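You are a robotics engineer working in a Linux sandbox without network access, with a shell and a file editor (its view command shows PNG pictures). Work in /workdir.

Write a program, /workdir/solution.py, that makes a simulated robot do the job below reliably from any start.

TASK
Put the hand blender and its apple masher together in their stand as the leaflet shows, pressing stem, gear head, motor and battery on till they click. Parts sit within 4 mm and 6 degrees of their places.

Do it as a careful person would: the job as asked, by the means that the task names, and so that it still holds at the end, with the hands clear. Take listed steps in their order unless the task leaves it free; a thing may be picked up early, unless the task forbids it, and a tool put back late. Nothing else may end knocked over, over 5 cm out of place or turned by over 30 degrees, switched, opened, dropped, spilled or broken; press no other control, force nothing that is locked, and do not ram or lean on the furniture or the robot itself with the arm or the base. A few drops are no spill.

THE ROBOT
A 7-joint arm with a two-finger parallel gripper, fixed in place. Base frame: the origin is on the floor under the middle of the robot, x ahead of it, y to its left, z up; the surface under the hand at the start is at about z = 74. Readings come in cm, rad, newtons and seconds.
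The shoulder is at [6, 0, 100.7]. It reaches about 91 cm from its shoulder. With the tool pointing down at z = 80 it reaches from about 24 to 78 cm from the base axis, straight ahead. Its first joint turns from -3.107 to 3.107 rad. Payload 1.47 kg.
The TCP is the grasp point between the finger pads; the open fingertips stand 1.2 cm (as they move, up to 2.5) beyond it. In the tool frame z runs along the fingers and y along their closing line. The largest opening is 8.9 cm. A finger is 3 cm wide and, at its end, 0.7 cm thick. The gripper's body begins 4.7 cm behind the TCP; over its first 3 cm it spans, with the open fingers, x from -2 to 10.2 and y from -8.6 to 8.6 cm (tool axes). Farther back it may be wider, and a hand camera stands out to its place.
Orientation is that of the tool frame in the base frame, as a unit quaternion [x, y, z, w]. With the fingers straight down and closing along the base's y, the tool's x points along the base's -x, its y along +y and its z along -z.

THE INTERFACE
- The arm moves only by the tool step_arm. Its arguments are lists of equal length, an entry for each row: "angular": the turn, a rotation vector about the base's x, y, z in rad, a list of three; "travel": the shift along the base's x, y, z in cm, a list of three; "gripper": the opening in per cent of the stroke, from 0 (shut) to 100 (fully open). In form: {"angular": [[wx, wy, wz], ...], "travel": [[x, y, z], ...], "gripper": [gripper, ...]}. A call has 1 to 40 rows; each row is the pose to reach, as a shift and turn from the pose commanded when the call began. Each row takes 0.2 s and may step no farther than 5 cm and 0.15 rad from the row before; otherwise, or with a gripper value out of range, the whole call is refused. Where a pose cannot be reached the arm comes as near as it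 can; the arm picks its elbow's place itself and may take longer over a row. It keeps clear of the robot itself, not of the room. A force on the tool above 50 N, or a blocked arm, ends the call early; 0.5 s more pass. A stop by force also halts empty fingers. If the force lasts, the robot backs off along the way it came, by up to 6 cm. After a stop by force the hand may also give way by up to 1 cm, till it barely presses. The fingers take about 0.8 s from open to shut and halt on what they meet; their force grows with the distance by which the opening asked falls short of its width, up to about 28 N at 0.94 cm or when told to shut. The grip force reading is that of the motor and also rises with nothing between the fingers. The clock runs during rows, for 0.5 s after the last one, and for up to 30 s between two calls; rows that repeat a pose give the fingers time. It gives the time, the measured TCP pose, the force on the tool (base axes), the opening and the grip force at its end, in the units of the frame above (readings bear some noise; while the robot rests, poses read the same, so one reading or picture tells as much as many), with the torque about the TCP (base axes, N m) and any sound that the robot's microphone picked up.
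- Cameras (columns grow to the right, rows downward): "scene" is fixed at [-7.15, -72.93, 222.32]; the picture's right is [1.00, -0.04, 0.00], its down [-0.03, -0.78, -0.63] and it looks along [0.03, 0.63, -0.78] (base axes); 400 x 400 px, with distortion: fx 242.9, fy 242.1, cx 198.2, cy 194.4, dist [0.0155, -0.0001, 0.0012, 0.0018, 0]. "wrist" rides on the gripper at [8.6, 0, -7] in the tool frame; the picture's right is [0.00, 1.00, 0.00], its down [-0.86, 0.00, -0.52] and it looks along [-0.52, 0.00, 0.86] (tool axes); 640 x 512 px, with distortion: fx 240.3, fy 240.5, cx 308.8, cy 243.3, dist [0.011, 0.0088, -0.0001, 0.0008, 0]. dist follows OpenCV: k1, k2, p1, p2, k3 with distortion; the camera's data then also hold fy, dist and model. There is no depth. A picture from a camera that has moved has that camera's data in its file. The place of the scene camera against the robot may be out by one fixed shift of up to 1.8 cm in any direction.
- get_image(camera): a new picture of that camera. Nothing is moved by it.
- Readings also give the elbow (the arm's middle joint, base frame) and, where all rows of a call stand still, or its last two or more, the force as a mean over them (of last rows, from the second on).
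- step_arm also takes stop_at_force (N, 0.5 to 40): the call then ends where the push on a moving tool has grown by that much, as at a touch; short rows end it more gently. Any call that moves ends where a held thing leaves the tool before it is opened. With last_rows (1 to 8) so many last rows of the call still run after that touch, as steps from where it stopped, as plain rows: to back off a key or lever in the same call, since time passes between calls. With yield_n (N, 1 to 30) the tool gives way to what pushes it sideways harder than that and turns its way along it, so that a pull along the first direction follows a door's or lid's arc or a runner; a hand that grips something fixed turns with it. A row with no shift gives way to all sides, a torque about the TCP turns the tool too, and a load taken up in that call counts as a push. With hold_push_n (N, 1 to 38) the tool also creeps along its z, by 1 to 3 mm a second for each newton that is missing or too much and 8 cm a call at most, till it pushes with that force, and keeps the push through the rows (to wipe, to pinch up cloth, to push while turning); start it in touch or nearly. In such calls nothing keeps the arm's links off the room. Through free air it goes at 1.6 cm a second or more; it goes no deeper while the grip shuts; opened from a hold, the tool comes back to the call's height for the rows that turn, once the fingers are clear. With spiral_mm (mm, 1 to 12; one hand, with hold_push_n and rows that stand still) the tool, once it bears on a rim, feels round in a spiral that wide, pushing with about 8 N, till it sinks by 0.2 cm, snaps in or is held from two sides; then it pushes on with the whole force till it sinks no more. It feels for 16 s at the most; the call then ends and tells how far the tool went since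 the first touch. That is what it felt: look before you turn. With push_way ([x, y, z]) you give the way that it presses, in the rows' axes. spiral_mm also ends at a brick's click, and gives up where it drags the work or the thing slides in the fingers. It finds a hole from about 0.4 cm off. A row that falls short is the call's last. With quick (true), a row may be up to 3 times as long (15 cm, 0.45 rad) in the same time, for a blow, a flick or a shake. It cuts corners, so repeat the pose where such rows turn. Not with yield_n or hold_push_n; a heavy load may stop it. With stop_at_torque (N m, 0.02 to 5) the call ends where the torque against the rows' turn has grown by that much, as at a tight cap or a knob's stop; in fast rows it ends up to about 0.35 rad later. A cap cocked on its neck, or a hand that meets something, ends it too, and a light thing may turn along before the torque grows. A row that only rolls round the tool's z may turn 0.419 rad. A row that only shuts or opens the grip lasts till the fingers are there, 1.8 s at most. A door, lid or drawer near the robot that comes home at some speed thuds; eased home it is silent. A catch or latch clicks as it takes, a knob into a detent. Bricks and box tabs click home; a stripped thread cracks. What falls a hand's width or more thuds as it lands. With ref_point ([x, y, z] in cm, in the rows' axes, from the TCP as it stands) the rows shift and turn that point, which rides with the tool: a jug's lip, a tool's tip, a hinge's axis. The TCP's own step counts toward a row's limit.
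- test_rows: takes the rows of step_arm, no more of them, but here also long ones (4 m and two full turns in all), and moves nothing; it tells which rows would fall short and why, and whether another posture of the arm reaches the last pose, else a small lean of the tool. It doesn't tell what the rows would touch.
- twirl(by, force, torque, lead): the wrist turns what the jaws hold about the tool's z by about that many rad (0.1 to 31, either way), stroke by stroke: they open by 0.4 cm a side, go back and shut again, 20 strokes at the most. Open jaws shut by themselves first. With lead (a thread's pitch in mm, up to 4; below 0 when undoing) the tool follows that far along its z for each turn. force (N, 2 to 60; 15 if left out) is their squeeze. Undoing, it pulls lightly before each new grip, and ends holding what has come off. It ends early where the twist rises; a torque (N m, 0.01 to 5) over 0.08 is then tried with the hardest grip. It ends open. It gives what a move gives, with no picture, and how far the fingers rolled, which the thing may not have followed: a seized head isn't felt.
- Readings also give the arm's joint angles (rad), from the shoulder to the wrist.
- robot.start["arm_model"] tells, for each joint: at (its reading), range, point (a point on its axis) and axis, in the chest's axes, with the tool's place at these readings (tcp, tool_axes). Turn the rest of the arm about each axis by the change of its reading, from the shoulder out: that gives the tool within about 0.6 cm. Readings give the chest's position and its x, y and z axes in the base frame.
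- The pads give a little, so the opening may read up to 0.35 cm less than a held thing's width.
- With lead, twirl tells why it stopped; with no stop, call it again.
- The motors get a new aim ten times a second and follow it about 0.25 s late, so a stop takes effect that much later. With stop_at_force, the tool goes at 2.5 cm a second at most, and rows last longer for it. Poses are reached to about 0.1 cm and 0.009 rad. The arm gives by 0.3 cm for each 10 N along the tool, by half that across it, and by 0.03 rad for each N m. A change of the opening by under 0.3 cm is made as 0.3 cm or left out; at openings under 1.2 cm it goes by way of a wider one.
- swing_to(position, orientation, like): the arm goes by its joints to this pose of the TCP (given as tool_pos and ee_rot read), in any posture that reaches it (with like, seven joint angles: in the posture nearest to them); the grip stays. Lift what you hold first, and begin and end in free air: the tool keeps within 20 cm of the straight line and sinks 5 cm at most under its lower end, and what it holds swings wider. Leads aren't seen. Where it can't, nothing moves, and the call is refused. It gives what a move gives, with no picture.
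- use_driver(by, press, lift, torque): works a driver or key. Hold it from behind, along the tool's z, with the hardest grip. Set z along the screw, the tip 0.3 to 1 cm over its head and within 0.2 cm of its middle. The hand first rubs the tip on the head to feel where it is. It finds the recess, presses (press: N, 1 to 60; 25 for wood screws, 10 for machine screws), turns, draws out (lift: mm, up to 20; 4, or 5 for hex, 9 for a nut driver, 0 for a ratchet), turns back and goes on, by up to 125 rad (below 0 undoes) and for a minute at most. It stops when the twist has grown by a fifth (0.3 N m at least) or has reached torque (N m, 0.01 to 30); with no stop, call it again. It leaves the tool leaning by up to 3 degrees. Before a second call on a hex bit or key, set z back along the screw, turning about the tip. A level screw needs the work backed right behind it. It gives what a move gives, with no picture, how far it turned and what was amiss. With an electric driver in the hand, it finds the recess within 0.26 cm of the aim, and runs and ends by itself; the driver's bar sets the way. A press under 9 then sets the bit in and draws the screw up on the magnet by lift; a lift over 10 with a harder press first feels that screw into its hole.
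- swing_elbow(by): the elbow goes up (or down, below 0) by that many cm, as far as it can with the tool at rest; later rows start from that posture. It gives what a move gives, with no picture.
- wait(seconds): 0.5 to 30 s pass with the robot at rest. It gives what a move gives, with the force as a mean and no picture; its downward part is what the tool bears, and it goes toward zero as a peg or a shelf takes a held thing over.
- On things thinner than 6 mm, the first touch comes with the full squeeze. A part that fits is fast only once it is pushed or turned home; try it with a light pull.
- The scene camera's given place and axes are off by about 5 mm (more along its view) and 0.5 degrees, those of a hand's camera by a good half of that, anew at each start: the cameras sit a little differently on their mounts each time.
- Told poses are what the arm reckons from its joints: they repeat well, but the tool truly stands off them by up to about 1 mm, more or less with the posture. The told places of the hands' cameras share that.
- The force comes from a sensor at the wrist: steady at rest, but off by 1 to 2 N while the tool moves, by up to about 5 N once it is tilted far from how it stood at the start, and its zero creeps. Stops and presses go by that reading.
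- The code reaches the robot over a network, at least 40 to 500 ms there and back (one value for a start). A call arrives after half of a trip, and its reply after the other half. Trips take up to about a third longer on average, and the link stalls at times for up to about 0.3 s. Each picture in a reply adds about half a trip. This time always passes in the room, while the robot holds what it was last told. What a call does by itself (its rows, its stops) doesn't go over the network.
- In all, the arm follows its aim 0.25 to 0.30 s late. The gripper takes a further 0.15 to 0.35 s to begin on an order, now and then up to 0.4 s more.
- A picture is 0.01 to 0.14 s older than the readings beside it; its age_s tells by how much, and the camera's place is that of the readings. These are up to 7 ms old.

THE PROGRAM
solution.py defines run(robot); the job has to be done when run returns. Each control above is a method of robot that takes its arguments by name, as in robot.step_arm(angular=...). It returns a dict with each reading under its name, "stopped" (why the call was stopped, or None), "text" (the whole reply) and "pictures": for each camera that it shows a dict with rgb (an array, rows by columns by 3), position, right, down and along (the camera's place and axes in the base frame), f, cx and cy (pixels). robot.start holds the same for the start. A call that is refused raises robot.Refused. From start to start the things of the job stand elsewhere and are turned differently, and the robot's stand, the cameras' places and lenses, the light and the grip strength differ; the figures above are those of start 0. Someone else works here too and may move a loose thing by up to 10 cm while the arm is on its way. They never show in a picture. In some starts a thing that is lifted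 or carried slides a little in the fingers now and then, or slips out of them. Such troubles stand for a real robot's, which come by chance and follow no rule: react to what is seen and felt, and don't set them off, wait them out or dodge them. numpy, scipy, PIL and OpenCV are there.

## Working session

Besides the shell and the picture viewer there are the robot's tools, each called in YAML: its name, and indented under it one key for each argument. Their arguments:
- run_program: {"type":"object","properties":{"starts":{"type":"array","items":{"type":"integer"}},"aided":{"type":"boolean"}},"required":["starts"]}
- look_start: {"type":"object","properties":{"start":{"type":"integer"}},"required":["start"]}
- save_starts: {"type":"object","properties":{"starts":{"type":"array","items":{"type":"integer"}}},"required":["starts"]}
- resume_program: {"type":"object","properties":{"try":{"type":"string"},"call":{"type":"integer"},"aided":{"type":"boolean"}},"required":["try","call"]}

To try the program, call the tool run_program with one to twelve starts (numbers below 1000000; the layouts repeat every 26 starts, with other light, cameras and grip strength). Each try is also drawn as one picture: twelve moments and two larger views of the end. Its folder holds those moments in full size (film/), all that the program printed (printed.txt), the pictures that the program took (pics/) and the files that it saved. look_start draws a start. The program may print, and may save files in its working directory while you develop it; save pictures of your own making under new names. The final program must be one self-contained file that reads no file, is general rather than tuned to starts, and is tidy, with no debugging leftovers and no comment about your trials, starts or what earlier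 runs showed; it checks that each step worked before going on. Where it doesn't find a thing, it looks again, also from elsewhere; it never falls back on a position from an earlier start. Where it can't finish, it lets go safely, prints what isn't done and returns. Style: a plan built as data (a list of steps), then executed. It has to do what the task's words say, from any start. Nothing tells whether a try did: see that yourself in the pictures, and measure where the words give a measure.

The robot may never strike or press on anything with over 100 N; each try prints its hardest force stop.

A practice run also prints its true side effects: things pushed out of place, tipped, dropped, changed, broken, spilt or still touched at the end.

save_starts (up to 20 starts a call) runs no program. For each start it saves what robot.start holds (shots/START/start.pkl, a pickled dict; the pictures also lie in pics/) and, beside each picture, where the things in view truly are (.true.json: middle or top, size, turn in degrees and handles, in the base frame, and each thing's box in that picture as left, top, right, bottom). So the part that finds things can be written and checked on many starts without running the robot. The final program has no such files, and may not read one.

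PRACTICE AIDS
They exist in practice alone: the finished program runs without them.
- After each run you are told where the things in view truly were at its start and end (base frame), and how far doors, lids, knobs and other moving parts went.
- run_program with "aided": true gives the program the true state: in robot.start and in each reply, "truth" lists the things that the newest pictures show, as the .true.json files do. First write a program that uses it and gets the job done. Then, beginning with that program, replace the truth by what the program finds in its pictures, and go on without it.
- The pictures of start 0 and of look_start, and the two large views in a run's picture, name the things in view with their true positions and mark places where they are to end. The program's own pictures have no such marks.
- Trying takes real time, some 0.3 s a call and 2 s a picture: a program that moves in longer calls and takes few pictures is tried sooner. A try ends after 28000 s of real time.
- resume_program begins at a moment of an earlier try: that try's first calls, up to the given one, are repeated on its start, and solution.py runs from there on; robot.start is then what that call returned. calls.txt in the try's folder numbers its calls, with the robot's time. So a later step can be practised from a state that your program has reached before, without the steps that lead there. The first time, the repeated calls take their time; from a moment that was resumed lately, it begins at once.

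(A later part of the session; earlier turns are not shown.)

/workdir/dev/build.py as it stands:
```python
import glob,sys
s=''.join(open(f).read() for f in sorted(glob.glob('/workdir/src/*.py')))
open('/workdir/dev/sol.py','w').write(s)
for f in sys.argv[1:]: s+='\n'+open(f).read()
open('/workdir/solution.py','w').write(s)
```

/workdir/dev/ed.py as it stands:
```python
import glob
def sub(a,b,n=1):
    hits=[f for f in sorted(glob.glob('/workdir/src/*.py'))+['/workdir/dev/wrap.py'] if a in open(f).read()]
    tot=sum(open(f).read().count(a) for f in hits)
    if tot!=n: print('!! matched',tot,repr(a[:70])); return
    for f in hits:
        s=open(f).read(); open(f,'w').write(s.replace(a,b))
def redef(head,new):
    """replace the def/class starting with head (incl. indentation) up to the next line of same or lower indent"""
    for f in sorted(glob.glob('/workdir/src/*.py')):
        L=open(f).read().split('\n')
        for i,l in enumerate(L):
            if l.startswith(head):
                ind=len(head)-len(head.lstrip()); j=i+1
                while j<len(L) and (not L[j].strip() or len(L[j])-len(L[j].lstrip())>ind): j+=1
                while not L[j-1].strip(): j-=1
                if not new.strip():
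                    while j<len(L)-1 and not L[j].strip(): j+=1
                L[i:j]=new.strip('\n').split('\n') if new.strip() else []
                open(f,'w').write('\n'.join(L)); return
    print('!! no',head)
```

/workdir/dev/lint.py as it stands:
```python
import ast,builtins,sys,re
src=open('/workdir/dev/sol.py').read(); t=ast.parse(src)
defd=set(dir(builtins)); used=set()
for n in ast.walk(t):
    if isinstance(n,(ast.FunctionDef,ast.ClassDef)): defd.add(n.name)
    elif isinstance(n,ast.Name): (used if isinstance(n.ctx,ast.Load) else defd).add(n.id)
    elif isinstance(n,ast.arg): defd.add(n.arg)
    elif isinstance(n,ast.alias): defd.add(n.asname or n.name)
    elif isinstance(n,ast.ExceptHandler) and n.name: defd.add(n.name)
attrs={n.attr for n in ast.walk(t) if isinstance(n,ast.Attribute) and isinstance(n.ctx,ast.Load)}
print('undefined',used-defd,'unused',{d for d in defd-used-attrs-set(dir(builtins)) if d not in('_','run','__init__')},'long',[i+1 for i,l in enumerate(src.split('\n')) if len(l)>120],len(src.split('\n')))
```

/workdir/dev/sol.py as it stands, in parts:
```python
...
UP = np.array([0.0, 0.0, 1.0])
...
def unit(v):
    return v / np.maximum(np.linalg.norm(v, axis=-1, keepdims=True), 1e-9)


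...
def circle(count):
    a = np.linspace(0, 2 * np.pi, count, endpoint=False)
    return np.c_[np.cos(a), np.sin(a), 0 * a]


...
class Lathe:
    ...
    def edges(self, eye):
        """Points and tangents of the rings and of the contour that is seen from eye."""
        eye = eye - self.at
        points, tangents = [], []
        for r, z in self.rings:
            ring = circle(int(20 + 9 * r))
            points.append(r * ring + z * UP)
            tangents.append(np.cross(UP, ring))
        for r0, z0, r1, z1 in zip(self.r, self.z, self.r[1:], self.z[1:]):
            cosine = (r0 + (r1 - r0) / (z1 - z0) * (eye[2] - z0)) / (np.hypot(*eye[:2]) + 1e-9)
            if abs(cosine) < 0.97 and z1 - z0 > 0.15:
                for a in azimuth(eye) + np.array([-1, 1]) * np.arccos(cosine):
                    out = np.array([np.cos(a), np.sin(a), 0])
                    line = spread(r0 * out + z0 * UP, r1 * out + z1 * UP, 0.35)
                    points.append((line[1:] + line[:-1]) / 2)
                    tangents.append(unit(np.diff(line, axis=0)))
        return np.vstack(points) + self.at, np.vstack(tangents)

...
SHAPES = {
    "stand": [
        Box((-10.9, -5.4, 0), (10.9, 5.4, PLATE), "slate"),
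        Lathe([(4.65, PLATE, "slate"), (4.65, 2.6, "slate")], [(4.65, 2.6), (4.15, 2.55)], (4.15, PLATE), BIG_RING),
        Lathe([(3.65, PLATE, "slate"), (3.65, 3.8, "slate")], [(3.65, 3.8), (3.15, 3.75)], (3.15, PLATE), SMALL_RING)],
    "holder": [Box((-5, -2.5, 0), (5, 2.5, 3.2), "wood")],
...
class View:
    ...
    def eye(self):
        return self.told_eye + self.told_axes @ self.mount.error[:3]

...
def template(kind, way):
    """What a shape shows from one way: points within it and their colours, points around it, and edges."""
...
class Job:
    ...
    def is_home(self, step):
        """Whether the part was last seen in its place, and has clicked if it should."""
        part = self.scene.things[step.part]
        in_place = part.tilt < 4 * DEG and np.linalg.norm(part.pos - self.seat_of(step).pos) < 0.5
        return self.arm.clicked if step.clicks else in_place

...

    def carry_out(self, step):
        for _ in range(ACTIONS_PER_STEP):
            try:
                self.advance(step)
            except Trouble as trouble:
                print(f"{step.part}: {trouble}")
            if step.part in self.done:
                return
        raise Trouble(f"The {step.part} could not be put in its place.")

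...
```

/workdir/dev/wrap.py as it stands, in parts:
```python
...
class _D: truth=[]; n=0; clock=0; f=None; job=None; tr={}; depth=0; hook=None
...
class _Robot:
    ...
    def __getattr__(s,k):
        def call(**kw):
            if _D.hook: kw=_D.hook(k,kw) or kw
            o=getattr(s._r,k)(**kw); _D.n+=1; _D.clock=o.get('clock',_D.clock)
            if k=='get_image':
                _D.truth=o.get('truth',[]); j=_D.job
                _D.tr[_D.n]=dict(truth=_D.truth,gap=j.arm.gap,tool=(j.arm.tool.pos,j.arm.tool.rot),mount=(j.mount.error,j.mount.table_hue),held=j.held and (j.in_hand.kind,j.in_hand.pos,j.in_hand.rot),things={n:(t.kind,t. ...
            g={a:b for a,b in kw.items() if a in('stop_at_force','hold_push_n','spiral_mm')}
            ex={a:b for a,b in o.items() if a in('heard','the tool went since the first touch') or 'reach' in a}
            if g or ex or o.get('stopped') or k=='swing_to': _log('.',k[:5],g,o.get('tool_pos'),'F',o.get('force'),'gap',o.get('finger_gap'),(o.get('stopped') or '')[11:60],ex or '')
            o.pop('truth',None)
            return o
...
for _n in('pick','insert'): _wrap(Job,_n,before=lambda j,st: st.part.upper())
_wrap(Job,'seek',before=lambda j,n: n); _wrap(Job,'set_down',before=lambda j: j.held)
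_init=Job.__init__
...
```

run_program:
  starts: [0,3,4,5,8,9,10,11,12,13]
  aided: true

```text
start 0: the program ran to its end; ended at 245 s after 108 calls; force stops 0; side effects: none; picture: runs/014_start0/film.png
truly, at the start (base frame, cm): blender stand middle [54.9, 1.3, 75.9], turned -82.0 degrees; mashing cage middle [40.3, 9.1, 75.8], turned 74.0 degrees; mashing paddle middle [31.4, 23.8, 75.7], turned -137.0 degrees; drive rod middle [38.3, -4.9, 78.7], turned 75.0 degrees; blending foot middle [63.3, 19.9, 81.0], turned -40.0 degrees; masher stem middle [60.2, -26.7, 79.6], turned 118.0 degrees; gear head middle [41.3, 23.8, 76.6], turned -24.0 degrees; motor unit middle [59.4, 29.5, 80.0], turned 45.0 degrees; battery pack middle [49.3, -15.9, 76.3], turned -33.0 degrees; screw band middle [36.8, 38.9, 75.0], turned 90.0 degrees; screw band middle [45.5, 38.3, 75.0], turned 90.0 degrees; glass lid middle [39.1, 48.3, 75.4], turned 90.0 degrees; glass lid middle [46.9, 48.3, 75.4], turned 90.0 degrees; screw band middle [54.2, 38.9, 75.0], turned 90.0 degrees; lid board middle [50.8, 48.3, 74.4], turned 90.0 degrees; glass lid middle [54.7, 48.3, 75.4], turned 90.0 degrees
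truly, at the end (base frame, cm): blender stand middle [55.0, 1.3, 75.9], turned -82.0 degrees; mashing cage middle [54.3, 6.4, 77.2], turned 64.0 degrees; drive rod middle [54.4, 6.4, 86.8], turned 64.0 degrees; blending foot middle [55.8, -4.5, 82.4], turned -48.0 degrees; drive rod middle [55.9, -4.6, 86.5], turned 80.0 degrees; masher stem middle [54.3, 6.4, 84.1], turned 121.0 degrees; gear head middle [41.3, 23.8, 76.6], turned -24.0 degrees; battery pack middle [49.3, -15.9, 76.3], turned -33.0 degrees; rod holder middle [37.5, -7.8, 75.6], turned -105.0 degrees
The blender and the masher are assembled.
calls 108 t 245.3

start 3: the program ran to its end; ended at 139 s after 59 calls; force stops 0; side effects: none; picture: runs/014_start3/film.png
truly, at the start (base frame, cm): blender stand middle [62.9, -8.1, 75.9], turned 58.0 degrees; mashing cage middle [59.2, -30.3, 75.8], turned -11.0 degrees; mashing paddle middle [44.8, 0.9, 75.7], turned 37.0 degrees; drive rod middle [44.6, -15.8, 78.7], turned 106.0 degrees; blending foot middle [72.6, 15.3, 81.0], turned 34.0 degrees; drive rod middle [46.3, -21.5, 78.7], turned 106.0 degrees; masher stem middle [74.1, -35.1, 79.6], turned 64.0 degrees; gear head middle [51.4, 16.2, 76.6], turned -138.0 degrees; motor unit middle [61.7, 12.7, 80.0], turned 52.0 degrees; battery pack middle [44.5, -31.7, 76.3], turned -159.0 degrees; rod holder middle [45.4, -18.7, 75.6], turned -74.0 degrees
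truly, at the end (base frame, cm): blender stand middle [62.9, -8.1, 75.9], turned 58.0 degrees; mashing cage middle [60.2, -12.4, 77.2], turned -3.0 degrees; mashing paddle middle [60.6, -11.7, 77.5], turned 59.0 degrees; drive rod middle [44.6, -15.8, 78.7], turned 106.0 degrees; blending foot middle [72.6, 15.3, 81.0], turned 34.0 degrees; drive rod middle [46.3, -21.5, 78.7], turned 106.0 degrees; masher stem middle [70.0, -32.0, 79.6], turned 73.0 degrees; gear head middle [51.4, 16.2, 76.6], turned -138.0 degrees; motor unit middle [61.7, 12.7, 80.0], turned 52.0 degrees; battery pack middle [44.5, -31.7, 76.3], turned -159.0 degrees; rod holder middle [45.4, -18.7, 75.6], turned -74.0 degrees; leaflet middle [92.3, -4.0, 87.3], turned -90.0 degrees
stem: it slipped out of the fingers
e "solution.py", line 1554, in run
    job.carry_out(step)
    ~~~~~~~~~~~~~^^^^^^
  File "solution.py", line 1532, in carry_out
    self.advance(step)
    ~~~~~~~~~~~~^^^^^^
  File "solution.py", line 1522, in advance
    self.seek(step.part, [Thing(kind, seat, about_z(yaw * DEG)) for yaw in YAWS.get(kind, [0])])
    ~~~~~~~~~^^^^^^^^^^^^^^^^^^^^^^^^^^^^^^^^^^^^^^^^^^^^^^^^^^^^^^^^^^^^^^^^^^^^^^^^^^^^^^^^^^^
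  File "solution.py", line 1594, in g
    if before: _log(name,before(*a,**k))
                         ~~~~~~^^^^^^^^
TypeError: <lambda>() takes 2 positional arguments but 3 were given

calls 59 t 138.8

start 4: the program ran to its end; ended at 99 s after 35 calls; force stops 0; side effects: none; picture: runs/014_start4/film.png
truly, at the start (base frame, cm): blender stand middle [72.0, 15.9, 75.9], turned -89.0 degrees; mashing cage middle [47.1, -10.0, 75.8], turned 48.0 degrees; mashing paddle middle [47.3, 20.7, 75.7], turned 38.0 degrees; drive rod middle [51.4, 7.7, 78.7], turned 76.0 degrees; blending foot middle [68.3, 38.7, 81.0], turned -48.0 degrees; drive rod middle [50.0, 1.9, 78.7], turned 76.0 degrees; masher stem middle [64.8, -4.3, 79.6], turned -80.0 degrees; gear head middle [55.9, 28.9, 76.6], turned -53.0 degrees; motor unit middle [57.6, 38.2, 80.0], turned -146.0 degrees; battery pack middle [59.2, 15.0, 76.3], turned 35.0 degrees; rod holder middle [50.7, 4.8, 75.6], turned -104.0 degrees
truly, at the end (base frame, cm): blender stand middle [72.0, 15.9, 75.9], turned -89.0 degrees; mashing cage middle [69.6, 18.1, 78.5], turned 100.0 degrees; mashing paddle middle [47.3, 20.7, 75.7], turned 38.0 degrees; drive rod middle [51.4, 7.7, 78.7], turned 76.0 degrees; blending foot middle [68.3, 38.7, 81.0], turned -48.0 degrees; drive rod middle [50.0, 1.9, 78.7], turned 76.0 degrees; masher stem middle [64.8, -4.3, 79.6], turned -80.0 degrees; gear head middle [55.9, 28.9, 76.6], turned -53.0 degrees; motor unit middle [57.6, 38.2, 80.0], turned -146.0 degrees; battery pack middle [59.2, 15.0, 76.3], turned 35.0 degrees; rod holder middle [50.7, 4.8, 75.6], turned -104.0 degrees; leaflet middle [90.8, 10.3, 87.3], turned -88.0 degrees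; screw band middle [72.9, 48.3, 75.0], turned 90.0 degrees; screw band middle [64.2, 48.9, 75.0], turned 90.0 degrees; screw band middle [55.5, 48.3, 75.0], turned 90.0 degrees; screw band middle [46.8, 48.9, 75.0], turned 90.0 degrees
cage: it slipped out of the fingers
e "solution.py", line 1554, in run
    job.carry_out(step)
    ~~~~~~~~~~~~~^^^^^^
  File "solution.py", line 1532, in carry_out
    self.advance(step)
    ~~~~~~~~~~~~^^^^^^
  File "solution.py", line 1522, in advance
    self.seek(step.part, [Thing(kind, seat, about_z(yaw * DEG)) for yaw in YAWS.get(kind, [0])])
    ~~~~~~~~~^^^^^^^^^^^^^^^^^^^^^^^^^^^^^^^^^^^^^^^^^^^^^^^^^^^^^^^^^^^^^^^^^^^^^^^^^^^^^^^^^^^
  File "solution.py", line 1594, in g
    if before: _log(name,before(*a,**k))
                         ~~~~~~^^^^^^^^
TypeError: <lambda>() takes 2 positional arguments but 3 were given

calls 35 t 99.2

start 5: the program ran to its end; ended at 265 s after 108 calls; force stops 0; side effects: none; picture: runs/014_start5/film.png
truly, at the start (base frame, cm): blender stand middle [50.7, -7.6, 75.9], turned 92.0 degrees; mashing cage middle [48.6, -26.4, 75.8], turned 137.0 degrees; mashing paddle middle [47.2, 28.1, 75.7], turned 16.0 degrees; drive rod middle [38.1, 2.5, 78.7], turned 89.0 degrees; blending foot middle [64.4, 6.1, 81.0], turned 55.0 degrees; drive rod middle [38.0, -3.5, 78.7], turned 89.0 degrees; masher stem middle [64.0, -11.7, 79.6], turned 7.0 degrees; gear head middle [60.0, 27.5, 76.6], turned -81.0 degrees; motor unit middle [52.6, 19.3, 80.0], turned -107.0 degrees; battery pack middle [34.5, -15.5, 76.3], turned -10.0 degrees; screw band middle [45.5, 38.3, 75.0], turned 90.0 degrees; screw band middle [36.8, 38.9, 75.0], turned 90.0 degrees; screw band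 middle [54.2, 38.9, 75.0], turned 90.0 degrees; glass lid middle [46.9, 48.3, 75.4], turned 90.0 degrees; glass lid middle [39.1, 48.3, 75.4], turned 90.0 degrees; lid board middle [50.8, 48.3, 74.4], turned 90.0 degrees
truly, at the end (base frame, cm): blender stand middle [50.7, -7.6, 75.9], turned 92.0 degrees; mashing cage middle [51.0, -12.9, 77.2], turned 125.0 degrees; drive rod middle [51.0, -12.8, 86.8], turned 90.0 degrees; blending foot middle [50.4, -1.9, 82.4], turned 49.0 degrees; drive rod middle [50.5, -1.8, 86.5], turned 94.0 degrees; masher stem middle [51.0, -12.9, 84.1], turned 6.0 degrees; gear head middle [60.0, 27.5, 76.6], turned -81.0 degrees; motor unit middle [52.6, 19.3, 80.0], turned -107.0 degrees; battery pack middle [34.5, -15.5, 76.3], turned -10.0 degrees; rod holder middle [38.0, -0.5, 75.6], turned -91.0 degrees
The blender and the masher are assembled.
calls 108 t 264.6

start 8: the program ran to its end; ended at 247 s after 110 calls; force stops 0; side effects: none; picture: runs/014_start8/film.png
truly, at the start (base frame, cm): blender stand middle [56.4, 0.0, 75.9], turned -83.0 degrees; mashing cage middle [69.0, 7.2, 75.8], turned -4.0 degrees; mashing paddle middle [41.0, 26.6, 75.7], turned 2.0 degrees; drive rod middle [42.8, -5.1, 78.7], turned 99.0 degrees; blending foot middle [60.8, 20.4, 81.0], turned 26.0 degrees; drive rod middle [43.8, -11.1, 78.7], turned 99.0 degrees; masher stem middle [64.2, -23.0, 79.6], turned 175.0 degrees; gear head middle [52.1, 19.4, 76.6], turned 71.0 degrees; motor unit middle [44.6, 8.1, 80.0], turned -15.0 degrees; battery pack middle [46.7, -27.0, 76.3], turned 167.0 degrees; rod holder middle [43.3, -8.1, 75.6], turned -81.0 degrees
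truly, at the end (base frame, cm): blender stand middle [56.4, 0.0, 75.9], turned -83.0 degrees; mashing cage middle [55.7, 5.3, 77.2], turned -130.0 degrees; drive rod middle [55.8, 5.3, 86.8], turned 100.0 degrees; blending foot middle [57.1, -5.7, 82.4], turned 23.0 degrees; drive rod middle [57.1, -5.7, 86.5], turned 93.0 degrees; masher stem middle [55.7, 5.3, 84.1], turned 177.0 degrees; gear head middle [52.1, 19.4, 76.6], turned 71.0 degrees; motor unit middle [44.6, 8.1, 80.0], turned -15.0 degrees; battery pack middle [46.7, -27.0, 76.3], turned 167.0 degrees; rod holder middle [43.3, -8.1, 75.6], turned -81.0 degrees
The blender and the masher are assembled.
calls 110 t 247.2

start 9: the program ran to its end; ended at 258 s after 110 calls; force stops 0; side effects: none; picture: runs/014_start9/film.png
truly, at the start (base frame, cm): blender stand middle [54.8, -6.7, 75.9], turned 172.0 degrees; mashing cage middle [48.1, -22.5, 75.8], turned 98.0 degrees; mashing paddle middle [46.1, 7.1, 75.7], turned -97.0 degrees; drive rod middle [36.2, -7.5, 78.7], turned 77.0 degrees; blending foot middle [60.3, 6.5, 81.0], turned 47.0 degrees; drive rod middle [34.9, -13.3, 78.7], turned 77.0 degrees; masher stem middle [75.7, -32.6, 79.6], turned -12.0 degrees; gear head middle [35.2, 18.4, 76.6], turned -1.0 degrees; motor unit middle [51.9, 18.1, 80.0], turned 20.0 degrees; battery pack middle [59.5, -28.4, 76.3], turned 91.0 degrees; screw band middle [36.8, 33.9, 75.0], turned 90.0 degrees; screw band middle [45.5, 33.3, 75.0], turned 90.0 degrees; glass lid middle [39.1, 43.3, 75.4], turned 90.0 degrees; screw band middle [54.2, 33.9, 75.0], turned 90.0 degrees; glass lid middle [46.9, 43.3, 75.4], turned 90.0 degrees; lid board middle [50.8, 43.3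, 74.4], turned 90.0 degrees
truly, at the end (base frame, cm): blender stand middle [54.8, -6.7, 75.9], turned 172.0 degrees; mashing cage middle [60.0, -7.6, 77.2], turned 101.0 degrees; drive rod middle [60.0, -7.6, 86.8], turned 81.0 degrees; blending foot middle [48.9, -5.9, 82.4], turned 57.0 degrees; drive rod middle [49.0, -5.9, 86.5], turned 86.0 degrees; masher stem middle [60.0, -7.6, 84.1], turned 38.0 degrees; gear head middle [35.2, 18.4, 76.6], turned -1.0 degrees; motor unit middle [51.9, 18.1, 80.0], turned 20.0 degrees; battery pack middle [59.5, -28.4, 76.3], turned 91.0 degrees; rod holder middle [35.5, -10.4, 75.6], turned -102.0 degrees
The blender and the masher are assembled.
calls 110 t 258.1

start 10: the program ran to its end; ended at 230 s after 108 calls; force stops 0; side effects: none; picture: runs/014_start10/film.png
truly, at the start (base frame, cm): blender stand middle [48.3, 4.4, 75.9], turned -16.0 degrees; mashing cage middle [57.2, -23.5, 75.8], turned 149.0 degrees; mashing paddle middle [44.6, 19.3, 75.7], turned -167.0 degrees; drive rod middle [42.2, -18.1, 78.7], turned 75.0 degrees; blending foot middle [58.8, -10.9, 81.0], turned 170.0 degrees; drive rod middle [40.6, -23.9, 78.7], turned 75.0 degrees; masher stem middle [65.1, -36.5, 79.6], turned 149.0 degrees; gear head middle [65.7, 3.3, 76.6], turned -15.0 degrees; motor unit middle [69.7, -5.8, 80.0], turned 134.0 degrees; battery pack middle [67.2, -18.0, 76.3], turned 89.0 degrees; screw band middle [50.5, 28.3, 75.0], turned 90.0 degrees; screw band middle [41.8, 28.9, 75.0], turned 90.0 degrees; screw band middle [59.2, 28.9, 75.0], turned 90.0 degrees; rod holder middle [41.4, -21.0, 75.6], turned -105.0 degrees; screw band middle [67.9, 28.3, 75.0], turned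 90.0 degrees; glass lid middle [44.1, 38.3, 75.4], turned 90.0 degrees
truly, at the end (base frame, cm): blender stand middle [48.3, 4.4, 75.9], turned -16.0 degrees; mashing cage middle [43.4, 5.7, 77.2], turned 141.0 degrees; drive rod middle [43.5, 5.8, 86.8], turned 68.0 degrees; blending foot middle [53.9, 2.9, 82.4], turned 165.0 degrees; drive rod middle [53.9, 2.9, 86.5], turned 78.0 degrees; masher stem middle [43.4, 5.7, 84.1], turned 154.0 degrees; gear head middle [65.7, 3.3, 76.6], turned -15.0 degrees; motor unit middle [69.7, -5.8, 80.0], turned 134.0 degrees; battery pack middle [67.2, -18.0, 76.3], turned 89.0 degrees; rod holder middle [41.4, -21.0, 75.6], turned -105.0 degrees
The blender and the masher are assembled.
calls 108 t 230.4

start 11: the program ran to its end; ended at 270 s after 108 calls; force stops 0; side effects: none; picture: runs/014_start11/film.png
truly, at the start (base frame, cm): blender stand middle [49.6, -1.2, 75.9], turned 102.0 degrees; mashing cage middle [44.3, -26.9, 75.8], turned 31.0 degrees; mashing paddle middle [39.2, 18.6, 75.7], turned -39.0 degrees; drive rod middle [34.4, -11.8, 78.7], turned 92.0 degrees; blending foot middle [62.7, 14.8, 81.0], turned -56.0 degrees; drive rod middle [34.6, -17.8, 78.7], turned 92.0 degrees; masher stem middle [68.0, -28.9, 79.6], turned 40.0 degrees; gear head middle [34.2, 1.6, 76.6], turned 114.0 degrees; motor unit middle [51.7, 25.4, 80.0], turned 65.0 degrees; battery pack middle [65.6, -12.9, 76.3], turned -177.0 degrees; rod holder middle [34.5, -14.8, 75.6], turned -88.0 degrees
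truly, at the end (base frame, cm): blender stand middle [49.6, -1.2, 75.9], turned 102.0 degrees; mashing cage middle [50.7, -6.2, 77.2], turned 41.0 degrees; drive rod middle [50.6, -6.2, 86.8], turned 89.0 degrees; blending foot middle [48.5, 4.6, 82.4], turned -54.0 degrees; drive rod middle [48.5, 4.6, 86.5], turned 93.0 degrees; masher stem middle [50.7, -6.2, 84.1], turned 50.0 degrees; gear head middle [34.2, 1.6, 76.6], turned 114.0 degrees; motor unit middle [51.7, 25.4, 80.0], turned 65.0 degrees; battery pack middle [65.6, -12.9, 76.3], turned -177.0 degrees; rod holder middle [34.5, -14.8, 75.6], turned -88.0 degrees
The blender and the masher are assembled.
calls 108 t 269.5

start 12: the program ran to its end; ended at 145 s after 57 calls; force stops 0; side effects: none; picture: runs/014_start12/film.png
truly, at the start (base frame, cm): blender stand middle [59.9, 5.2, 75.9], turned -98.0 degrees; mashing cage middle [55.2, -18.2, 75.8], turned 16.0 degrees; mashing paddle middle [62.6, 28.8, 75.7], turned 14.0 degrees; drive rod middle [40.0, -2.6, 78.7], turned 102.0 degrees; blending foot middle [45.7, 30.5, 81.0], turned -52.0 degrees; drive rod middle [41.2, -8.5, 78.7], turned 102.0 degrees; masher stem middle [68.8, -23.5, 79.6], turned 160.0 degrees; gear head middle [42.4, 8.7, 76.6], turned -157.0 degrees; motor unit middle [40.2, 18.0, 80.0], turned -105.0 degrees; battery pack middle [45.5, -18.3, 76.3], turned -96.0 degrees; screw band middle [41.8, 43.9, 75.0], turned 90.0 degrees; screw band middle [50.5, 43.3, 75.0], turned 90.0 degrees; glass lid middle [44.1, 53.3, 75.4], turned 90.0 degrees
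truly, at the end (base frame, cm): blender stand middle [59.9, 5.2, 75.9], turned -98.0 degrees; mashing cage middle [60.6, 10.5, 77.2], turned 31.0 degrees; drive rod middle [40.0, -2.6, 78.7], turned 102.0 degrees; drive rod middle [41.2, -8.5, 78.7], turned 102.0 degrees; masher stem middle [67.9, -22.7, 79.6], turned 170.0 degrees; gear head middle [42.4, 8.7, 76.6], turned -157.0 degrees; battery pack middle [45.5, -18.3, 76.3], turned -96.0 degrees; leaflet middle [85.7, 1.0, 87.3], turned -89.0 degrees; rod holder middle [40.6, -5.5, 75.6], turned -78.0 degrees
stem: it slipped out of the fingers
e "solution.py", line 1554, in run
    job.carry_out(step)
    ~~~~~~~~~~~~~^^^^^^
  File "solution.py", line 1532, in carry_out
    self.advance(step)
    ~~~~~~~~~~~~^^^^^^
  File "solution.py", line 1522, in advance
    self.seek(step.part, [Thing(kind, seat, about_z(yaw * DEG)) for yaw in YAWS.get(kind, [0])])
    ~~~~~~~~~^^^^^^^^^^^^^^^^^^^^^^^^^^^^^^^^^^^^^^^^^^^^^^^^^^^^^^^^^^^^^^^^^^^^^^^^^^^^^^^^^^^
  File "solution.py", line 1594, in g
    if before: _log(name,before(*a,**k))
                         ~~~~~~^^^^^^^^
TypeError: <lambda>() takes 2 positional arguments but 3 were given

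calls 57 t 145.0

start 13: the program ran to its end; ended at 236 s after 110 calls; force stops 0; side effects: none; picture: runs/014_start13/film.png
truly, at the start (base frame, cm): blender stand middle [54.1, -2.4, 75.9], turned 175.0 degrees; mashing cage middle [36.9, -19.6, 75.8], turned -91.0 degrees; mashing paddle middle [37.4, 13.2, 75.7], turned -72.0 degrees; drive rod middle [33.9, -3.6, 78.7], turned 87.0 degrees; blending foot middle [61.4, 9.7, 81.0], turned 72.0 degrees; masher stem middle [59.4, -29.3, 79.6], turned -22.0 degrees; gear head middle [51.4, 24.1, 76.6], turned 12.0 degrees; motor unit middle [64.1, 24.7, 80.0], turned -115.0 degrees; battery pack middle [48.3, -31.4, 76.3], turned -69.0 degrees; screw band middle [45.5, 33.3, 75.0], turned 90.0 degrees; screw band middle [36.8, 33.9, 75.0], turned 90.0 degrees; screw band middle [54.2, 33.9, 75.0], turned 90.0 degrees; glass lid middle [46.9, 43.3, 75.4], turned 90.0 degrees; glass lid middle [39.1, 43.3, 75.4], turned 90.0 degrees; lid board middle [50.8, 43.3, 74.4], turned 90.0 degrees; glass lid middle [54.7, 43.3, 75.4], turned 90.0 degrees
truly, at the end (base frame, cm): blender stand middle [54.1, -2.4, 75.9], turned 175.0 degrees; mashing cage middle [59.3, -3.0, 77.2], turned -97.0 degrees; drive rod middle [59.2, -3.0, 86.8], turned 86.0 degrees; blending foot middle [48.3, -1.9, 82.4], turned 66.0 degrees; drive rod middle [48.2, -1.9, 86.5], turned 86.0 degrees; masher stem middle [59.3, -3.0, 84.1], turned -21.0 degrees; gear head middle [51.4, 24.1, 76.6], turned 12.0 degrees; motor unit middle [64.1, 24.7, 80.0], turned -115.0 degrees; battery pack middle [48.3, -31.4, 76.3], turned -69.0 degrees; rod holder middle [33.7, -6.6, 75.6], turned -93.0 degrees
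The blender and the masher are assembled.
calls 110 t 235.7
```

```bash
cd /workdir && cat > /tmp/p6.py <<'EOF'
exec(open('/workdir/dev/ed.py').read())
sub("return self.arm.clicked if step.clicks else in_place","return in_place and (self.arm.clicked or not step.clicks)")
sub('''    def carry_out(self, step):
''','''    def carry_out(self, step):
        self.arm.clicked, self.failed_grasps = False, []
''')
sub("before=lambda j,n: n)","before=lambda j,n,g=0: n)")
sub('''            if _D.hook: kw=_D.hook(k,kw) or kw
            o=getattr(s._r,k)(**kw); _D.n+=1;''','''            o=(_D.hook and _D.hook(s._r,k,kw)) or getattr(s._r,k)(**kw); _D.n+=1;''')
EOF
python3 /tmp/p6.py; cat > dev/drop.py <<'EOF'
# ---- dev only: lets parts go at a random moment of their first carry, to practise recovery
_rng=np.random.default_rng(); _left={}; _P=.6
def _hook(r,k,kw):
    j=_D.job
    if k!='step_arm' or not j.held or not j.arm.held_width or 'hold_push_n' in kw: return
    if j.held not in _left: _left[j.held]=_rng.integers(2,22) if _rng.random()<_P else 10**6
    n=len(kw['travel']); at=_left[j.held]
    if at>=n: _left[j.held]-=n; return
    _left[j.held]=10**6; m=min(n,at+3); g=min(100,(j.arm.gap+1.2)/8.9*100)
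    r.step_arm(travel=kw['travel'][:m],angular=kw['angular'][:m],gripper=[0]*at+[g]*(m-at)); _D.n+=1
    z=[[0,0,0]]*2; o=r.step_arm(travel=z,angular=z,gripper=[g,g]); o['stopped']='row 1 of 1: FORCED the held thing left the tool'
    return o
_D.hook=_hook
EOF
python3 dev/build.py dev/wrap.py; python3 dev/lint.py
```

```text
undefined set() unused set() long [] 1561
```

run_program:
  starts: [0,3,4,12,14,15]
  aided: true

```text
start 0: the program ran to its end; ended at 390 s after 170 calls; force stops 0; side effects: none; picture: runs/015_start0/film.png
truly, at the start (base frame, cm): blender stand middle [54.9, 1.3, 75.9], turned -82.0 degrees; mashing cage middle [40.3, 9.1, 75.8], turned 74.0 degrees; mashing paddle middle [31.4, 23.8, 75.7], turned -137.0 degrees; drive rod middle [38.3, -4.9, 78.7], turned 75.0 degrees; blending foot middle [63.3, 19.9, 81.0], turned -40.0 degrees; masher stem middle [60.2, -26.7, 79.6], turned 118.0 degrees; gear head middle [41.3, 23.8, 76.6], turned -24.0 degrees; motor unit middle [59.4, 29.5, 80.0], turned 45.0 degrees; battery pack middle [49.3, -15.9, 76.3], turned -33.0 degrees; screw band middle [36.8, 38.9, 75.0], turned 90.0 degrees; screw band middle [45.5, 38.3, 75.0], turned 90.0 degrees; glass lid middle [39.1, 48.3, 75.4], turned 90.0 degrees; glass lid middle [46.9, 48.3, 75.4], turned 90.0 degrees; screw band middle [54.2, 38.9, 75.0], turned 90.0 degrees; lid board middle [50.8, 48.3, 74.4], turned 90.0 degrees; glass lid middle [54.7, 48.3, 75.4], turned 90.0 degrees
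truly, at the end (base frame, cm): blender stand middle [54.8, 1.2, 75.9], turned -81.0 degrees; mashing cage middle [54.1, 6.4, 77.2], turned 71.0 degrees; blending foot middle [55.7, -4.4, 82.4], turned -95.0 degrees; masher stem middle [54.1, 6.4, 84.1], turned 125.0 degrees; gear head middle [54.1, 6.4, 90.7], turned -20.0 degrees; motor unit middle [55.7, -4.4, 93.9], turned -81.0 degrees; battery pack middle [55.7, -4.4, 101.1], turned -27.0 degrees; rod holder middle [37.5, -7.8, 75.6], turned -105.0 degrees
paddle: it has moved
paddle: it has moved
The blender and the masher are assembled.
calls 170 t 390.3

start 3: the program ran to its end; ended at 400 s after 178 calls; force stops 0; side effects: none; picture: runs/015_start3/film.png
truly, at the start (base frame, cm): blender stand middle [62.9, -8.1, 75.9], turned 58.0 degrees; mashing cage middle [59.2, -30.3, 75.8], turned -11.0 degrees; mashing paddle middle [44.8, 0.9, 75.7], turned 37.0 degrees; drive rod middle [44.6, -15.8, 78.7], turned 106.0 degrees; blending foot middle [72.6, 15.3, 81.0], turned 34.0 degrees; drive rod middle [46.3, -21.5, 78.7], turned 106.0 degrees; masher stem middle [74.1, -35.1, 79.6], turned 64.0 degrees; gear head middle [51.4, 16.2, 76.6], turned -138.0 degrees; motor unit middle [61.7, 12.7, 80.0], turned 52.0 degrees; battery pack middle [44.5, -31.7, 76.3], turned -159.0 degrees; rod holder middle [45.4, -18.7, 75.6], turned -74.0 degrees
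truly, at the end (base frame, cm): blender stand middle [62.9, -8.1, 75.9], turned 58.0 degrees; mashing cage middle [60.3, -12.6, 77.2], turned -4.0 degrees; blending foot middle [65.9, -3.3, 82.4], turned 32.0 degrees; masher stem middle [60.3, -12.6, 84.1], turned 47.0 degrees; gear head middle [60.3, -12.6, 90.7], turned -175.0 degrees; motor unit middle [65.9, -3.3, 93.9], turned 61.0 degrees; battery pack middle [65.9, -3.3, 101.1], turned -160.0 degrees; rod holder middle [45.4, -18.7, 75.6], turned -74.0 degrees
paddle: it slipped out of the fingers
The blender and the masher are assembled.
calls 178 t 399.7

start 4: the program ran to its end; ended at 419 s after 175 calls; force stops 0; side effects: none; picture: runs/015_start4/film.png
truly, at the start (base frame, cm): blender stand middle [72.0, 15.9, 75.9], turned -89.0 degrees; mashing cage middle [47.1, -10.0, 75.8], turned 48.0 degrees; mashing paddle middle [47.3, 20.7, 75.7], turned 38.0 degrees; drive rod middle [51.4, 7.7, 78.7], turned 76.0 degrees; blending foot middle [68.3, 38.7, 81.0], turned -48.0 degrees; drive rod middle [50.0, 1.9, 78.7], turned 76.0 degrees; masher stem middle [64.8, -4.3, 79.6], turned -80.0 degrees; gear head middle [55.9, 28.9, 76.6], turned -53.0 degrees; motor unit middle [57.6, 38.2, 80.0], turned -146.0 degrees; battery pack middle [59.2, 15.0, 76.3], turned 35.0 degrees; rod holder middle [50.7, 4.8, 75.6], turned -104.0 degrees
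truly, at the end (base frame, cm): blender stand middle [72.0, 15.9, 75.9], turned -89.0 degrees; mashing cage middle [72.1, 21.2, 77.2], turned 41.0 degrees; blending foot middle [72.2, 10.1, 82.4], turned -25.0 degrees; masher stem middle [72.1, 21.2, 84.1], turned -96.0 degrees; gear head middle [72.1, 21.2, 90.7], turned 158.0 degrees; motor unit middle [72.2, 10.1, 93.9], turned -87.0 degrees; battery pack middle [72.2, 10.1, 101.1], turned -11.0 degrees; rod holder middle [50.7, 4.8, 75.6], turned -104.0 degrees
motor: the hand cannot get at it
The blender and the masher are assembled.
calls 175 t 418.5

start 12: the program ran to its end; ended at 307 s after 116 calls; force stops 0; side effects: none; picture: runs/015_start12/film.png
truly, at the start (base frame, cm): blender stand middle [59.9, 5.2, 75.9], turned -98.0 degrees; mashing cage middle [55.2, -18.2, 75.8], turned 16.0 degrees; mashing paddle middle [62.6, 28.8, 75.7], turned 14.0 degrees; drive rod middle [40.0, -2.6, 78.7], turned 102.0 degrees; blending foot middle [45.7, 30.5, 81.0], turned -52.0 degrees; drive rod middle [41.2, -8.5, 78.7], turned 102.0 degrees; masher stem middle [68.8, -23.5, 79.6], turned 160.0 degrees; gear head middle [42.4, 8.7, 76.6], turned -157.0 degrees; motor unit middle [40.2, 18.0, 80.0], turned -105.0 degrees; battery pack middle [45.5, -18.3, 76.3], turned -96.0 degrees; screw band middle [41.8, 43.9, 75.0], turned 90.0 degrees; screw band middle [50.5, 43.3, 75.0], turned 90.0 degrees; glass lid middle [44.1, 53.3, 75.4], turned 90.0 degrees
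truly, at the end (base frame, cm): blender stand middle [59.9, 5.2, 75.9], turned -98.0 degrees; mashing cage middle [60.8, 10.5, 77.2], turned 27.0 degrees; blending foot middle [46.2, 30.6, 81.0], turned -73.0 degrees; drive rod middle [41.2, -8.5, 78.7], turned 102.0 degrees; masher stem middle [60.8, 10.5, 84.1], turned 161.0 degrees; gear head middle [60.8, 10.5, 90.7], turned 25.0 degrees; motor unit middle [40.2, 18.0, 80.0], turned -105.0 degrees; battery pack middle [45.5, -18.3, 76.3], turned -96.0 degrees; screw band middle [50.5, 43.3, 75.0], turned 90.0 degrees; screw band middle [41.8, 43.9, 75.0], turned 90.0 degrees; screw band middle [59.2, 43.9, 75.0], turned 90.0 degrees; screw band middle [67.9, 43.3, 75.0], turned 90.0 degrees; glass lid middle [44.1, 53.3, 75.4], turned 90.0 degrees; glass lid middle [51.9, 53.3, 75.4], turned 90.0 degrees; lid board middle [55.8, 53.3, 74.4], turned 90.0 degrees; glass lid middle [59.7, 53.3, 75.4], turned 90.0 degrees
foot: it slipped out of the fingers
(template(kind, tuple(w)) for w in ways[first])))
                                                             ~~~~~~~~^^^^^^^^^^^^^^^^
  File "solution.py", line 484, in template
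    return points[chosen], colour_codes(colours[chosen]), thin(around, 16), thin(edges, 48), thin(ahead, 48)
                                                          ~~~~^^^^^^^^^^^^
  File "solution.py", line 465, in thin
    return items[np.linspace(0, len(items) - 1, count).astype(int)]
           ~~~~~^^^^^^^^^^^^^^^^^^^^^^^^^^^^^^^^^^^^^^^^^^^^^^^^^^^
IndexError: index 0 is out of bounds for axis 0 with size 0

calls 116 t 306.6

start 14: the program ran to its end; ended at 385 s after 179 calls; force stops 0; side effects: none; picture: runs/015_start14/film.png
truly, at the start (base frame, cm): blender stand middle [49.1, 5.1, 75.9], turned -159.0 degrees; mashing cage middle [49.1, -11.7, 75.8], turned 21.0 degrees; mashing paddle middle [30.4, 14.6, 75.7], turned 121.0 degrees; drive rod middle [30.1, -3.8, 78.7], turned 110.0 degrees; blending foot middle [47.1, 22.2, 81.0], turned 43.0 degrees; drive rod middle [32.2, -9.4, 78.7], turned 110.0 degrees; masher stem middle [52.8, -23.4, 79.6], turned 168.0 degrees; gear head middle [42.8, 30.4, 76.6], turned 174.0 degrees; motor unit middle [61.2, 19.7, 80.0], turned 76.0 degrees; battery pack middle [33.8, -20.8, 76.3], turned 91.0 degrees; rod holder middle [31.1, -6.6, 75.6], turned -70.0 degrees; leaflet middle [75.7, 4.6, 87.3], turned -90.0 degrees
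truly, at the end (base frame, cm): blender stand middle [49.1, 5.1, 75.9], turned -159.0 degrees; mashing cage middle [54.0, 7.0, 77.2], turned -37.0 degrees; blending foot middle [43.7, 3.0, 82.4], turned 40.0 degrees; masher stem middle [54.0, 7.0, 84.1], turned 175.0 degrees; gear head middle [54.0, 7.0, 90.7], turned 163.0 degrees; motor unit middle [43.7, 3.0, 93.9], turned -157.0 degrees; battery pack middle [43.7, 3.0, 101.1], turned 91.0 degrees; rod holder middle [31.2, -6.6, 75.6], turned -70.0 degrees
gear head: it slipped out of the fingers
The blender and the masher are assembled.
calls 179 t 385.0

start 15: the program ran to its end; ended at 382 s after 184 calls; force stops 0; side effects: none; picture: runs/015_start15/film.png
truly, at the start (base frame, cm): blender stand middle [56.1, -1.0, 75.9], turned -153.0 degrees; mashing cage middle [50.5, -23.3, 75.8], turned 163.0 degrees; mashing paddle middle [48.1, 22.4, 75.7], turned 22.0 degrees; drive rod middle [38.2, 1.6, 78.7], turned 69.0 degrees; blending foot middle [61.8, 27.9, 81.0], turned -157.0 degrees; drive rod middle [36.1, -4.0, 78.7], turned 69.0 degrees; masher stem middle [63.1, -24.1, 79.6], turned 158.0 degrees; gear head middle [58.1, 18.4, 76.6], turned 120.0 degrees; motor unit middle [38.0, 16.7, 80.0], turned -168.0 degrees; battery pack middle [41.0, -23.5, 76.3], turned -173.0 degrees; screw band middle [45.5, 38.3, 75.0], turned 90.0 degrees; screw band middle [36.8, 38.9, 75.0], turned 90.0 degrees; rod holder middle [37.2, -1.2, 75.6], turned -111.0 degrees; screw band middle [54.2, 38.9, 75.0], turned 90.0 degrees; glass lid middle [39.1, 48.3, 75.4], turned 90.0 degrees; glass lid middle [46.9, 48.3, 75.4], turned 90.0 degrees
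truly, at the end (base frame, cm): blender stand middle [56.1, -1.0, 75.9], turned -153.0 degrees; mashing cage middle [60.9, 1.4, 77.2], turned -178.0 degrees; blending foot middle [50.9, -3.6, 82.4], turned -174.0 degrees; masher stem middle [60.9, 1.4, 84.1], turned 163.0 degrees; gear head middle [60.9, 1.4, 90.7], turned 121.0 degrees; motor unit middle [50.9, -3.6, 93.9], turned -153.0 degrees; battery pack middle [50.9, -3.6, 101.1], turned -178.0 degrees; rod holder middle [37.1, -1.2, 75.6], turned -111.0 degrees
cage: it slipped out of the fingers
The blender and the masher are assembled.
calls 184 t 382.2
```

```bash
cd /workdir && cat > /tmp/p7.py <<'EOF'
exec(open('/workdir/dev/ed.py').read())
sub('''        for r, z in self.rings:
            ring = circle(int(20 + 9 * r))
            points.append(r * ring + z * UP)
            tangents.append(np.cross(UP, ring))
''','''        arcs = [(r, z, circle(int(20 + 9 * r))) for r, z in self.rings]
        for k, (r, z, _) in enumerate(self.outline[1:-1]):
            if (r, z) not in self.rings:
                ring = circle(int(20 + 9 * r))
                below, above = (np.diff(self.z)[i] * (ring @ eye - r) > np.diff(self.r)[i] * (eye[2] - z)
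                                for i in (k, k + 1))
                arcs.append((r, z, ring[below != above]))
        for r, z, arc in arcs:
            points.append(r * arc + z * UP)
            tangents.append(arc[:, [1, 0, 2]] * [-1, 1, 0])
''')
EOF
python3 /tmp/p7.py; cat > /tmp/f.py <<'EOF'
exec(open('/workdir/dev/data.py').read())
W={tuple(w) for w in np.round(3*unit(np.random.normal(size=(200000,3)))).astype(int)}
t=time.time()
for k in SHAPES:
    bad=[]
    for w in W:
        try: template(k,w)
        except Exception as e: bad.append(w)
    print(k,len(bad),bad[:3],end='; ')
print(len(W),time.time()-t)
EOF
python3 /tmp/f.py; python3 dev/e8.py '01[15]' | grep -A2 "^[a-z]" | grep -v "^--"; grep -A28 "pick MOTOR" runs/015_start4/log.txt | cut -c1-180 | head -34;  grep -A14 "pick PADDLE" runs/015_start0/log.txt | cut -c1-180 | head -20
```

```text
stand 0 []; holder 0 []; leaflet 0 []; cage 0 []; paddle 0 []; stem 0 []; rod 0 []; gear head 0 []; foot 1 [(np.int64(0), np.int64(0), np.int64(-3))]; motor 0 []; battery 0 []; 194 6.9756975173950195
cage 17 
 med [ 0.56  0.68  0.74  0.    0.01 -0.05 -0.17] 
 min [ 0.33  0.57  0.61 -0.08 -0.08 -0.08 -0.43] 
paddle 18 
 med [ 0.37  0.47  0.52 -0.02 -0.   -0.03 -0.09] 
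 min [ 0.25  0.33  0.4  -0.03 -0.05 -0.11 -0.19] 
stem 16 
 med [ 0.61  0.77  0.79 -0.05 -0.04  0.04 -0.25] 
 min [ 0.3   0.7   0.72 -0.09 -0.17 -0.01 -0.36] 
rod 30 
 med [ 0.59  0.64  0.77  0.01 -0.    0.    0.05] 
 min [ 0.38  0.51  0.53 -0.05 -0.08 -0.04 -0.25] 
gear head 16 
 med [ 0.4   0.56  0.59 -0.01  0.01  0.05  0.18] 
 min [ 0.21  0.25  0.27 -0.03 -0.08 -0.07 -0.16] 
foot 14 
 med [ 0.5   0.69  0.77 -0.01  0.04  0.   -0.06] 
 min [ 0.27  0.52  0.59 -0.08 -0.1  -0.08 -0.21] 
motor 12 
 med [ 0.44  0.62  0.67  0.03 -0.04 -0.03  0.12] 
 min [ 0.12  0.12  0.21 -0.09 -0.16 -0.08 -0.28] 
battery 12 
 med [ 0.58  0.65  0.7  -0.01 -0.02  0.   -0.18] 
 min [ 0.41  0.5   0.61 -0.02 -0.07 -0.04 -0.4 ] 
125  292.4 pick MOTOR
127  298.1   refit motor v1 q 0.62 [57.62 38.22 74.  ] d [ 0.02 -0.08 -0.  ] err [ 0.02  0.02 -0.  ] tilt 0.0/0 yaw 8/-146.0 
129  303.2   refit motor v1 q 0.61 [57.59 38.22 74.  ] d [-0.02 -0.   -0.  ] err [-0.01  0.02 -0.  ] tilt 0.0/0 yaw 8/-146.0 
131  308.2   refit motor v1 q 0.63 [57.55 38.28 74.  ] d [-0.04  0.05  0.  ] err [-0.05  0.08 -0.  ] tilt 0.0/0 yaw 8/-146.0 
133  313.1   refit motor v1 q 0.65 [57.64 38.28 74.  ] d [ 0.09  0.   -0.  ] err [ 0.04  0.08 -0.  ] tilt 0.0/0 yaw 8/-146.0 
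133  313.1  look_for_button False err [ 0.04  0.08 -0.  ] tilt 0.0/0 yaw 8/-146.0 [1.6s]
133  313.1  !! the hand cannot get at it
133  313.1 seek motor
139  331.4   refit motor v3 q 0.00 [72.2  10.17 87.94] d [0. 0. 0.] err [ 14.6  -28.03  13.94] tilt 0.0/0 yaw 0/-146.0 
139  331.4   refit motor v3 q 0.66 [57.61 38.24 74.  ] d [0.01 0.01 0.  ] err [0.01 0.04 0.  ] tilt 0.0/0 yaw 1/-146.0 
139  331.4   refit motor v3 q 0.67 [57.61 38.24 74.  ] d [0.02 0.   0.  ] err [0.01 0.04 0.  ] tilt 0.0/0 yaw 3/-146.0 
139  331.4   refit motor v3 q 0.67 [57.61 38.24 74.  ] d [0.02 0.01 0.  ] err [0.01 0.04 0.  ] tilt 0.0/0 yaw 3/-146.0 
139  331.4  find motor v3 q 0.67 [57.61 38.24 74.  ] ax [ 0. -0.  1.] err [0.01 0.04 0.  ] tilt 0.0/0 yaw 3/-146.0 [5.0s]
139  331.4 pick MOTOR
141  339.4   refit motor v1 q 0.69 [57.63 38.23 74.  ] d [ 0.02 -0.   -0.  ] err [0.03 0.03 0.  ] tilt 0.0/0 yaw 3/-146.0 
141  339.4  look_for_button True err [0.03 0.03 0.  ] tilt 0.0/0 yaw -150/-146.0 
141  339.4  choose_grasp [ 57.5   38.31  83.87 -31.48  15.  ] seat True q [ 0.52  0.55  0.23  1.44 -0.13  1.17 -2.24] [1.3s]
143  349.0  refit motor v1 q 0.62 [57.62 38.24 74.  ] d [-0.    0.01  0.  ] err [0.02 0.04 0.  ] tilt 0.0/0 yaw -149/-146.0 
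145  351.8  refit motor v1 q 0.58 [57.63 38.25 74.  ] d [ 0.  0. -0.] err [0.03 0.05 0.  ] tilt 0.0/0 yaw -149/-146.0 
145  351.8  refit motor v2 q 0.62 [57.63 38.24 74.  ] d [0. 0. 0.] err [0.03 0.04 0.  ] tilt 0.0/0 yaw -149/-146.0 
146  355.7  . step_ {'stop_at_force': 4.0} [57.52, 38.24, 83.92] F [0.0, 0.2, -0.4] gap 6.8  
147  357.9  set_fingers 0.0 -> 4.76 F [-0.2, -0.6, -0.3] 
147  357.9 insert MOTOR
149  363.3   check_hold  q 0.51 [-2.45 -0.    9.61] 14.8 | fit q 0.64 d [ 0.09 -0.05  0.12] 14.3 | err [ 0.01 -0.02  0.1 ] tilt 0.3/0 yaw -90/-87.0 
149  363.3   refit foot v1 q 0.75 [72.17 10.15 75.39] d [-0.03 -0.02  0.  ] err [ 0.07  0.05 -0.01] tilt 0.0/0 
151  366.4   check_hold  q 0.51 [-2.45 -0.    9.61] 14.8 | fit q 0.55 d [ 0.04 -0.05  0.04] 14.8 | err [-0.04  0.07  0.05] tilt 0.2/0 yaw -89/-86.0 
151  366.4  line_up [ 72.08  10.22 101.67  28.68  14.83] rel 0.0 q [ 0.27  0.5  -0.21  1.31  0.22  1.11 -0.48] [1.3s]
152  370.3  . step_ {'stop_at_force': 4.0} [72.02, 10.03, 97.98] F [0.1, 0.4, -2.6] gap 4.76 row 12: the force on the tool changed by as much  
153  373.0  . step_ {'hold_push_n': 18} [72.28, 10.09, 97.9] F [-2.5, 1.7, 14.9] gap 4.76  
154  375.7  . step_ {'hold_push_n': 28} [72.47, 10.09, 97.84] F [-4.1, 0.9, 24.8] gap 4.76  {'heard': 'snap'}
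158  380.6  refit motor v1 q 0.58 [72.24 10.16 87.94] d [ 0.08  0.01 -0.  ] err [0.04 0.06 0.04] tilt 0.0/0 yaw -89/-87.0 
158  380.6 pick BATTERY
158  380.6  choose_grasp [59.22 14.83 77.86 82.79 15.  ] seat True q [ 0.28  0.53 -0.24  1.19  0.23  1.23 -0.47] [1.5s]
160  386.2  refit battery v1 q 0.48 [59.28 15.14 74.  ] d [0.03 0.08 0.  ] err [ 0.08  0.14 -0.  ] tilt 0.0/0 
 35   96.0 pick PADDLE
 35   96.0  choose_grasp [32.01 24.49 78.26  5.27  0.  ] seat True q [-0.49  0.26  0.65  2.14 -0.21  0.81 -1.61] [1.8s]
 37  104.0  refit paddle v1 q 0.55 [32.09 24.37 74.01] d [ 0.08 -0.12 -0.  ] err [0.11 0.03 0.01] tilt 0.0/0 yaw 104/-137.0 
 39  107.4  refit paddle v1 q 0.00 [32.13 24.33 74.01] d [ 0.04 -0.04  0.  ] err [-6.06  4.21  0.01] tilt 0.0/0 yaw 105/-128.0 
 39  107.4  !! it has moved
 39  107.4 pick PADDLE
 41  113.7  . swing {} [32.04, 24.35, 102.0] F [0.2, 0.3, -0.4] gap 3.84  
 41  113.7  choose_grasp [32.09 24.37 78.26  5.05  0.  ] seat True q [ 0.75 -0.41  0.01  2.29  0.    1.27  0.67] [1.2s]
 43  117.7  refit paddle v1 q 0.00 [32.09 24.37 74.01] d [-0. -0.  0.] err [-6.09  4.25  0.01] tilt 0.0/0 yaw 104/-128.0 
 43  117.7   refit paddle v1 q 0.00 [32.09 24.37 74.01] d [0. 0. 0.] err [-6.09  4.25  0.01] tilt 0.0/0 yaw 104/-128.0 
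 43  117.7  find paddle v1 q 0.34 [38.73 19.77 73.99] ax [-0. -0.  1.] err [ 0.54 -0.35 -0.01] tilt 0.0/0 yaw 106/-128.0 
 43  117.7  refit paddle v1 q 0.34 [38.74 19.77 73.99] d [ 0.01 -0.   -0.  ] err [ 0.56 -0.35 -0.01] tilt 0.0/0 yaw 106/-128.0 
 43  117.7   refit paddle v1 q 0.34 [38.74 19.77 73.99] d [ 0.01 -0.   -0.  ] err [ 0.56 -0.35 -0.01] tilt 0.0/0 yaw 106/-128.0 
 43  117.7  find paddle v1 q 0.34 [38.46 20.04 73.97] ax [-0. -0.  1.] err [ 0.28 -0.08 -0.03] tilt 0.0/0 yaw 108/-128.0 
 43  117.7  !! it has moved
 43  117.7 pick PADDLE
 43  117.7  choose_grasp [38.46 20.04 78.22 38.69  0.  ] seat True q [ 0.8  -0.59  0.12  2.68  0.08  1.05  0.77] [0.9s]
 45  122.4  refit paddle v1 q 0.59 [38.3  20.18 73.97] d [-0.16  0.14 -0.  ] err [ 0.11  0.06 -0.03] tilt 0.0/0 yaw 112/-128.0 
 47  125.8  refit paddle v1 q 0.58 [38.18 20.14 73.97] d [-0.12 -0.04 -0.  ] err [-0.01  0.02 -0.03] tilt 0.0/0 yaw 112/-128.0 
 47  125.8  refit paddle v2 q 0.61 [38.27 20.18 73.97] d [-0.03 -0.    0.  ] err [ 0.08  0.05 -0.03] tilt 0.0/0 yaw 112/-128.0 
```

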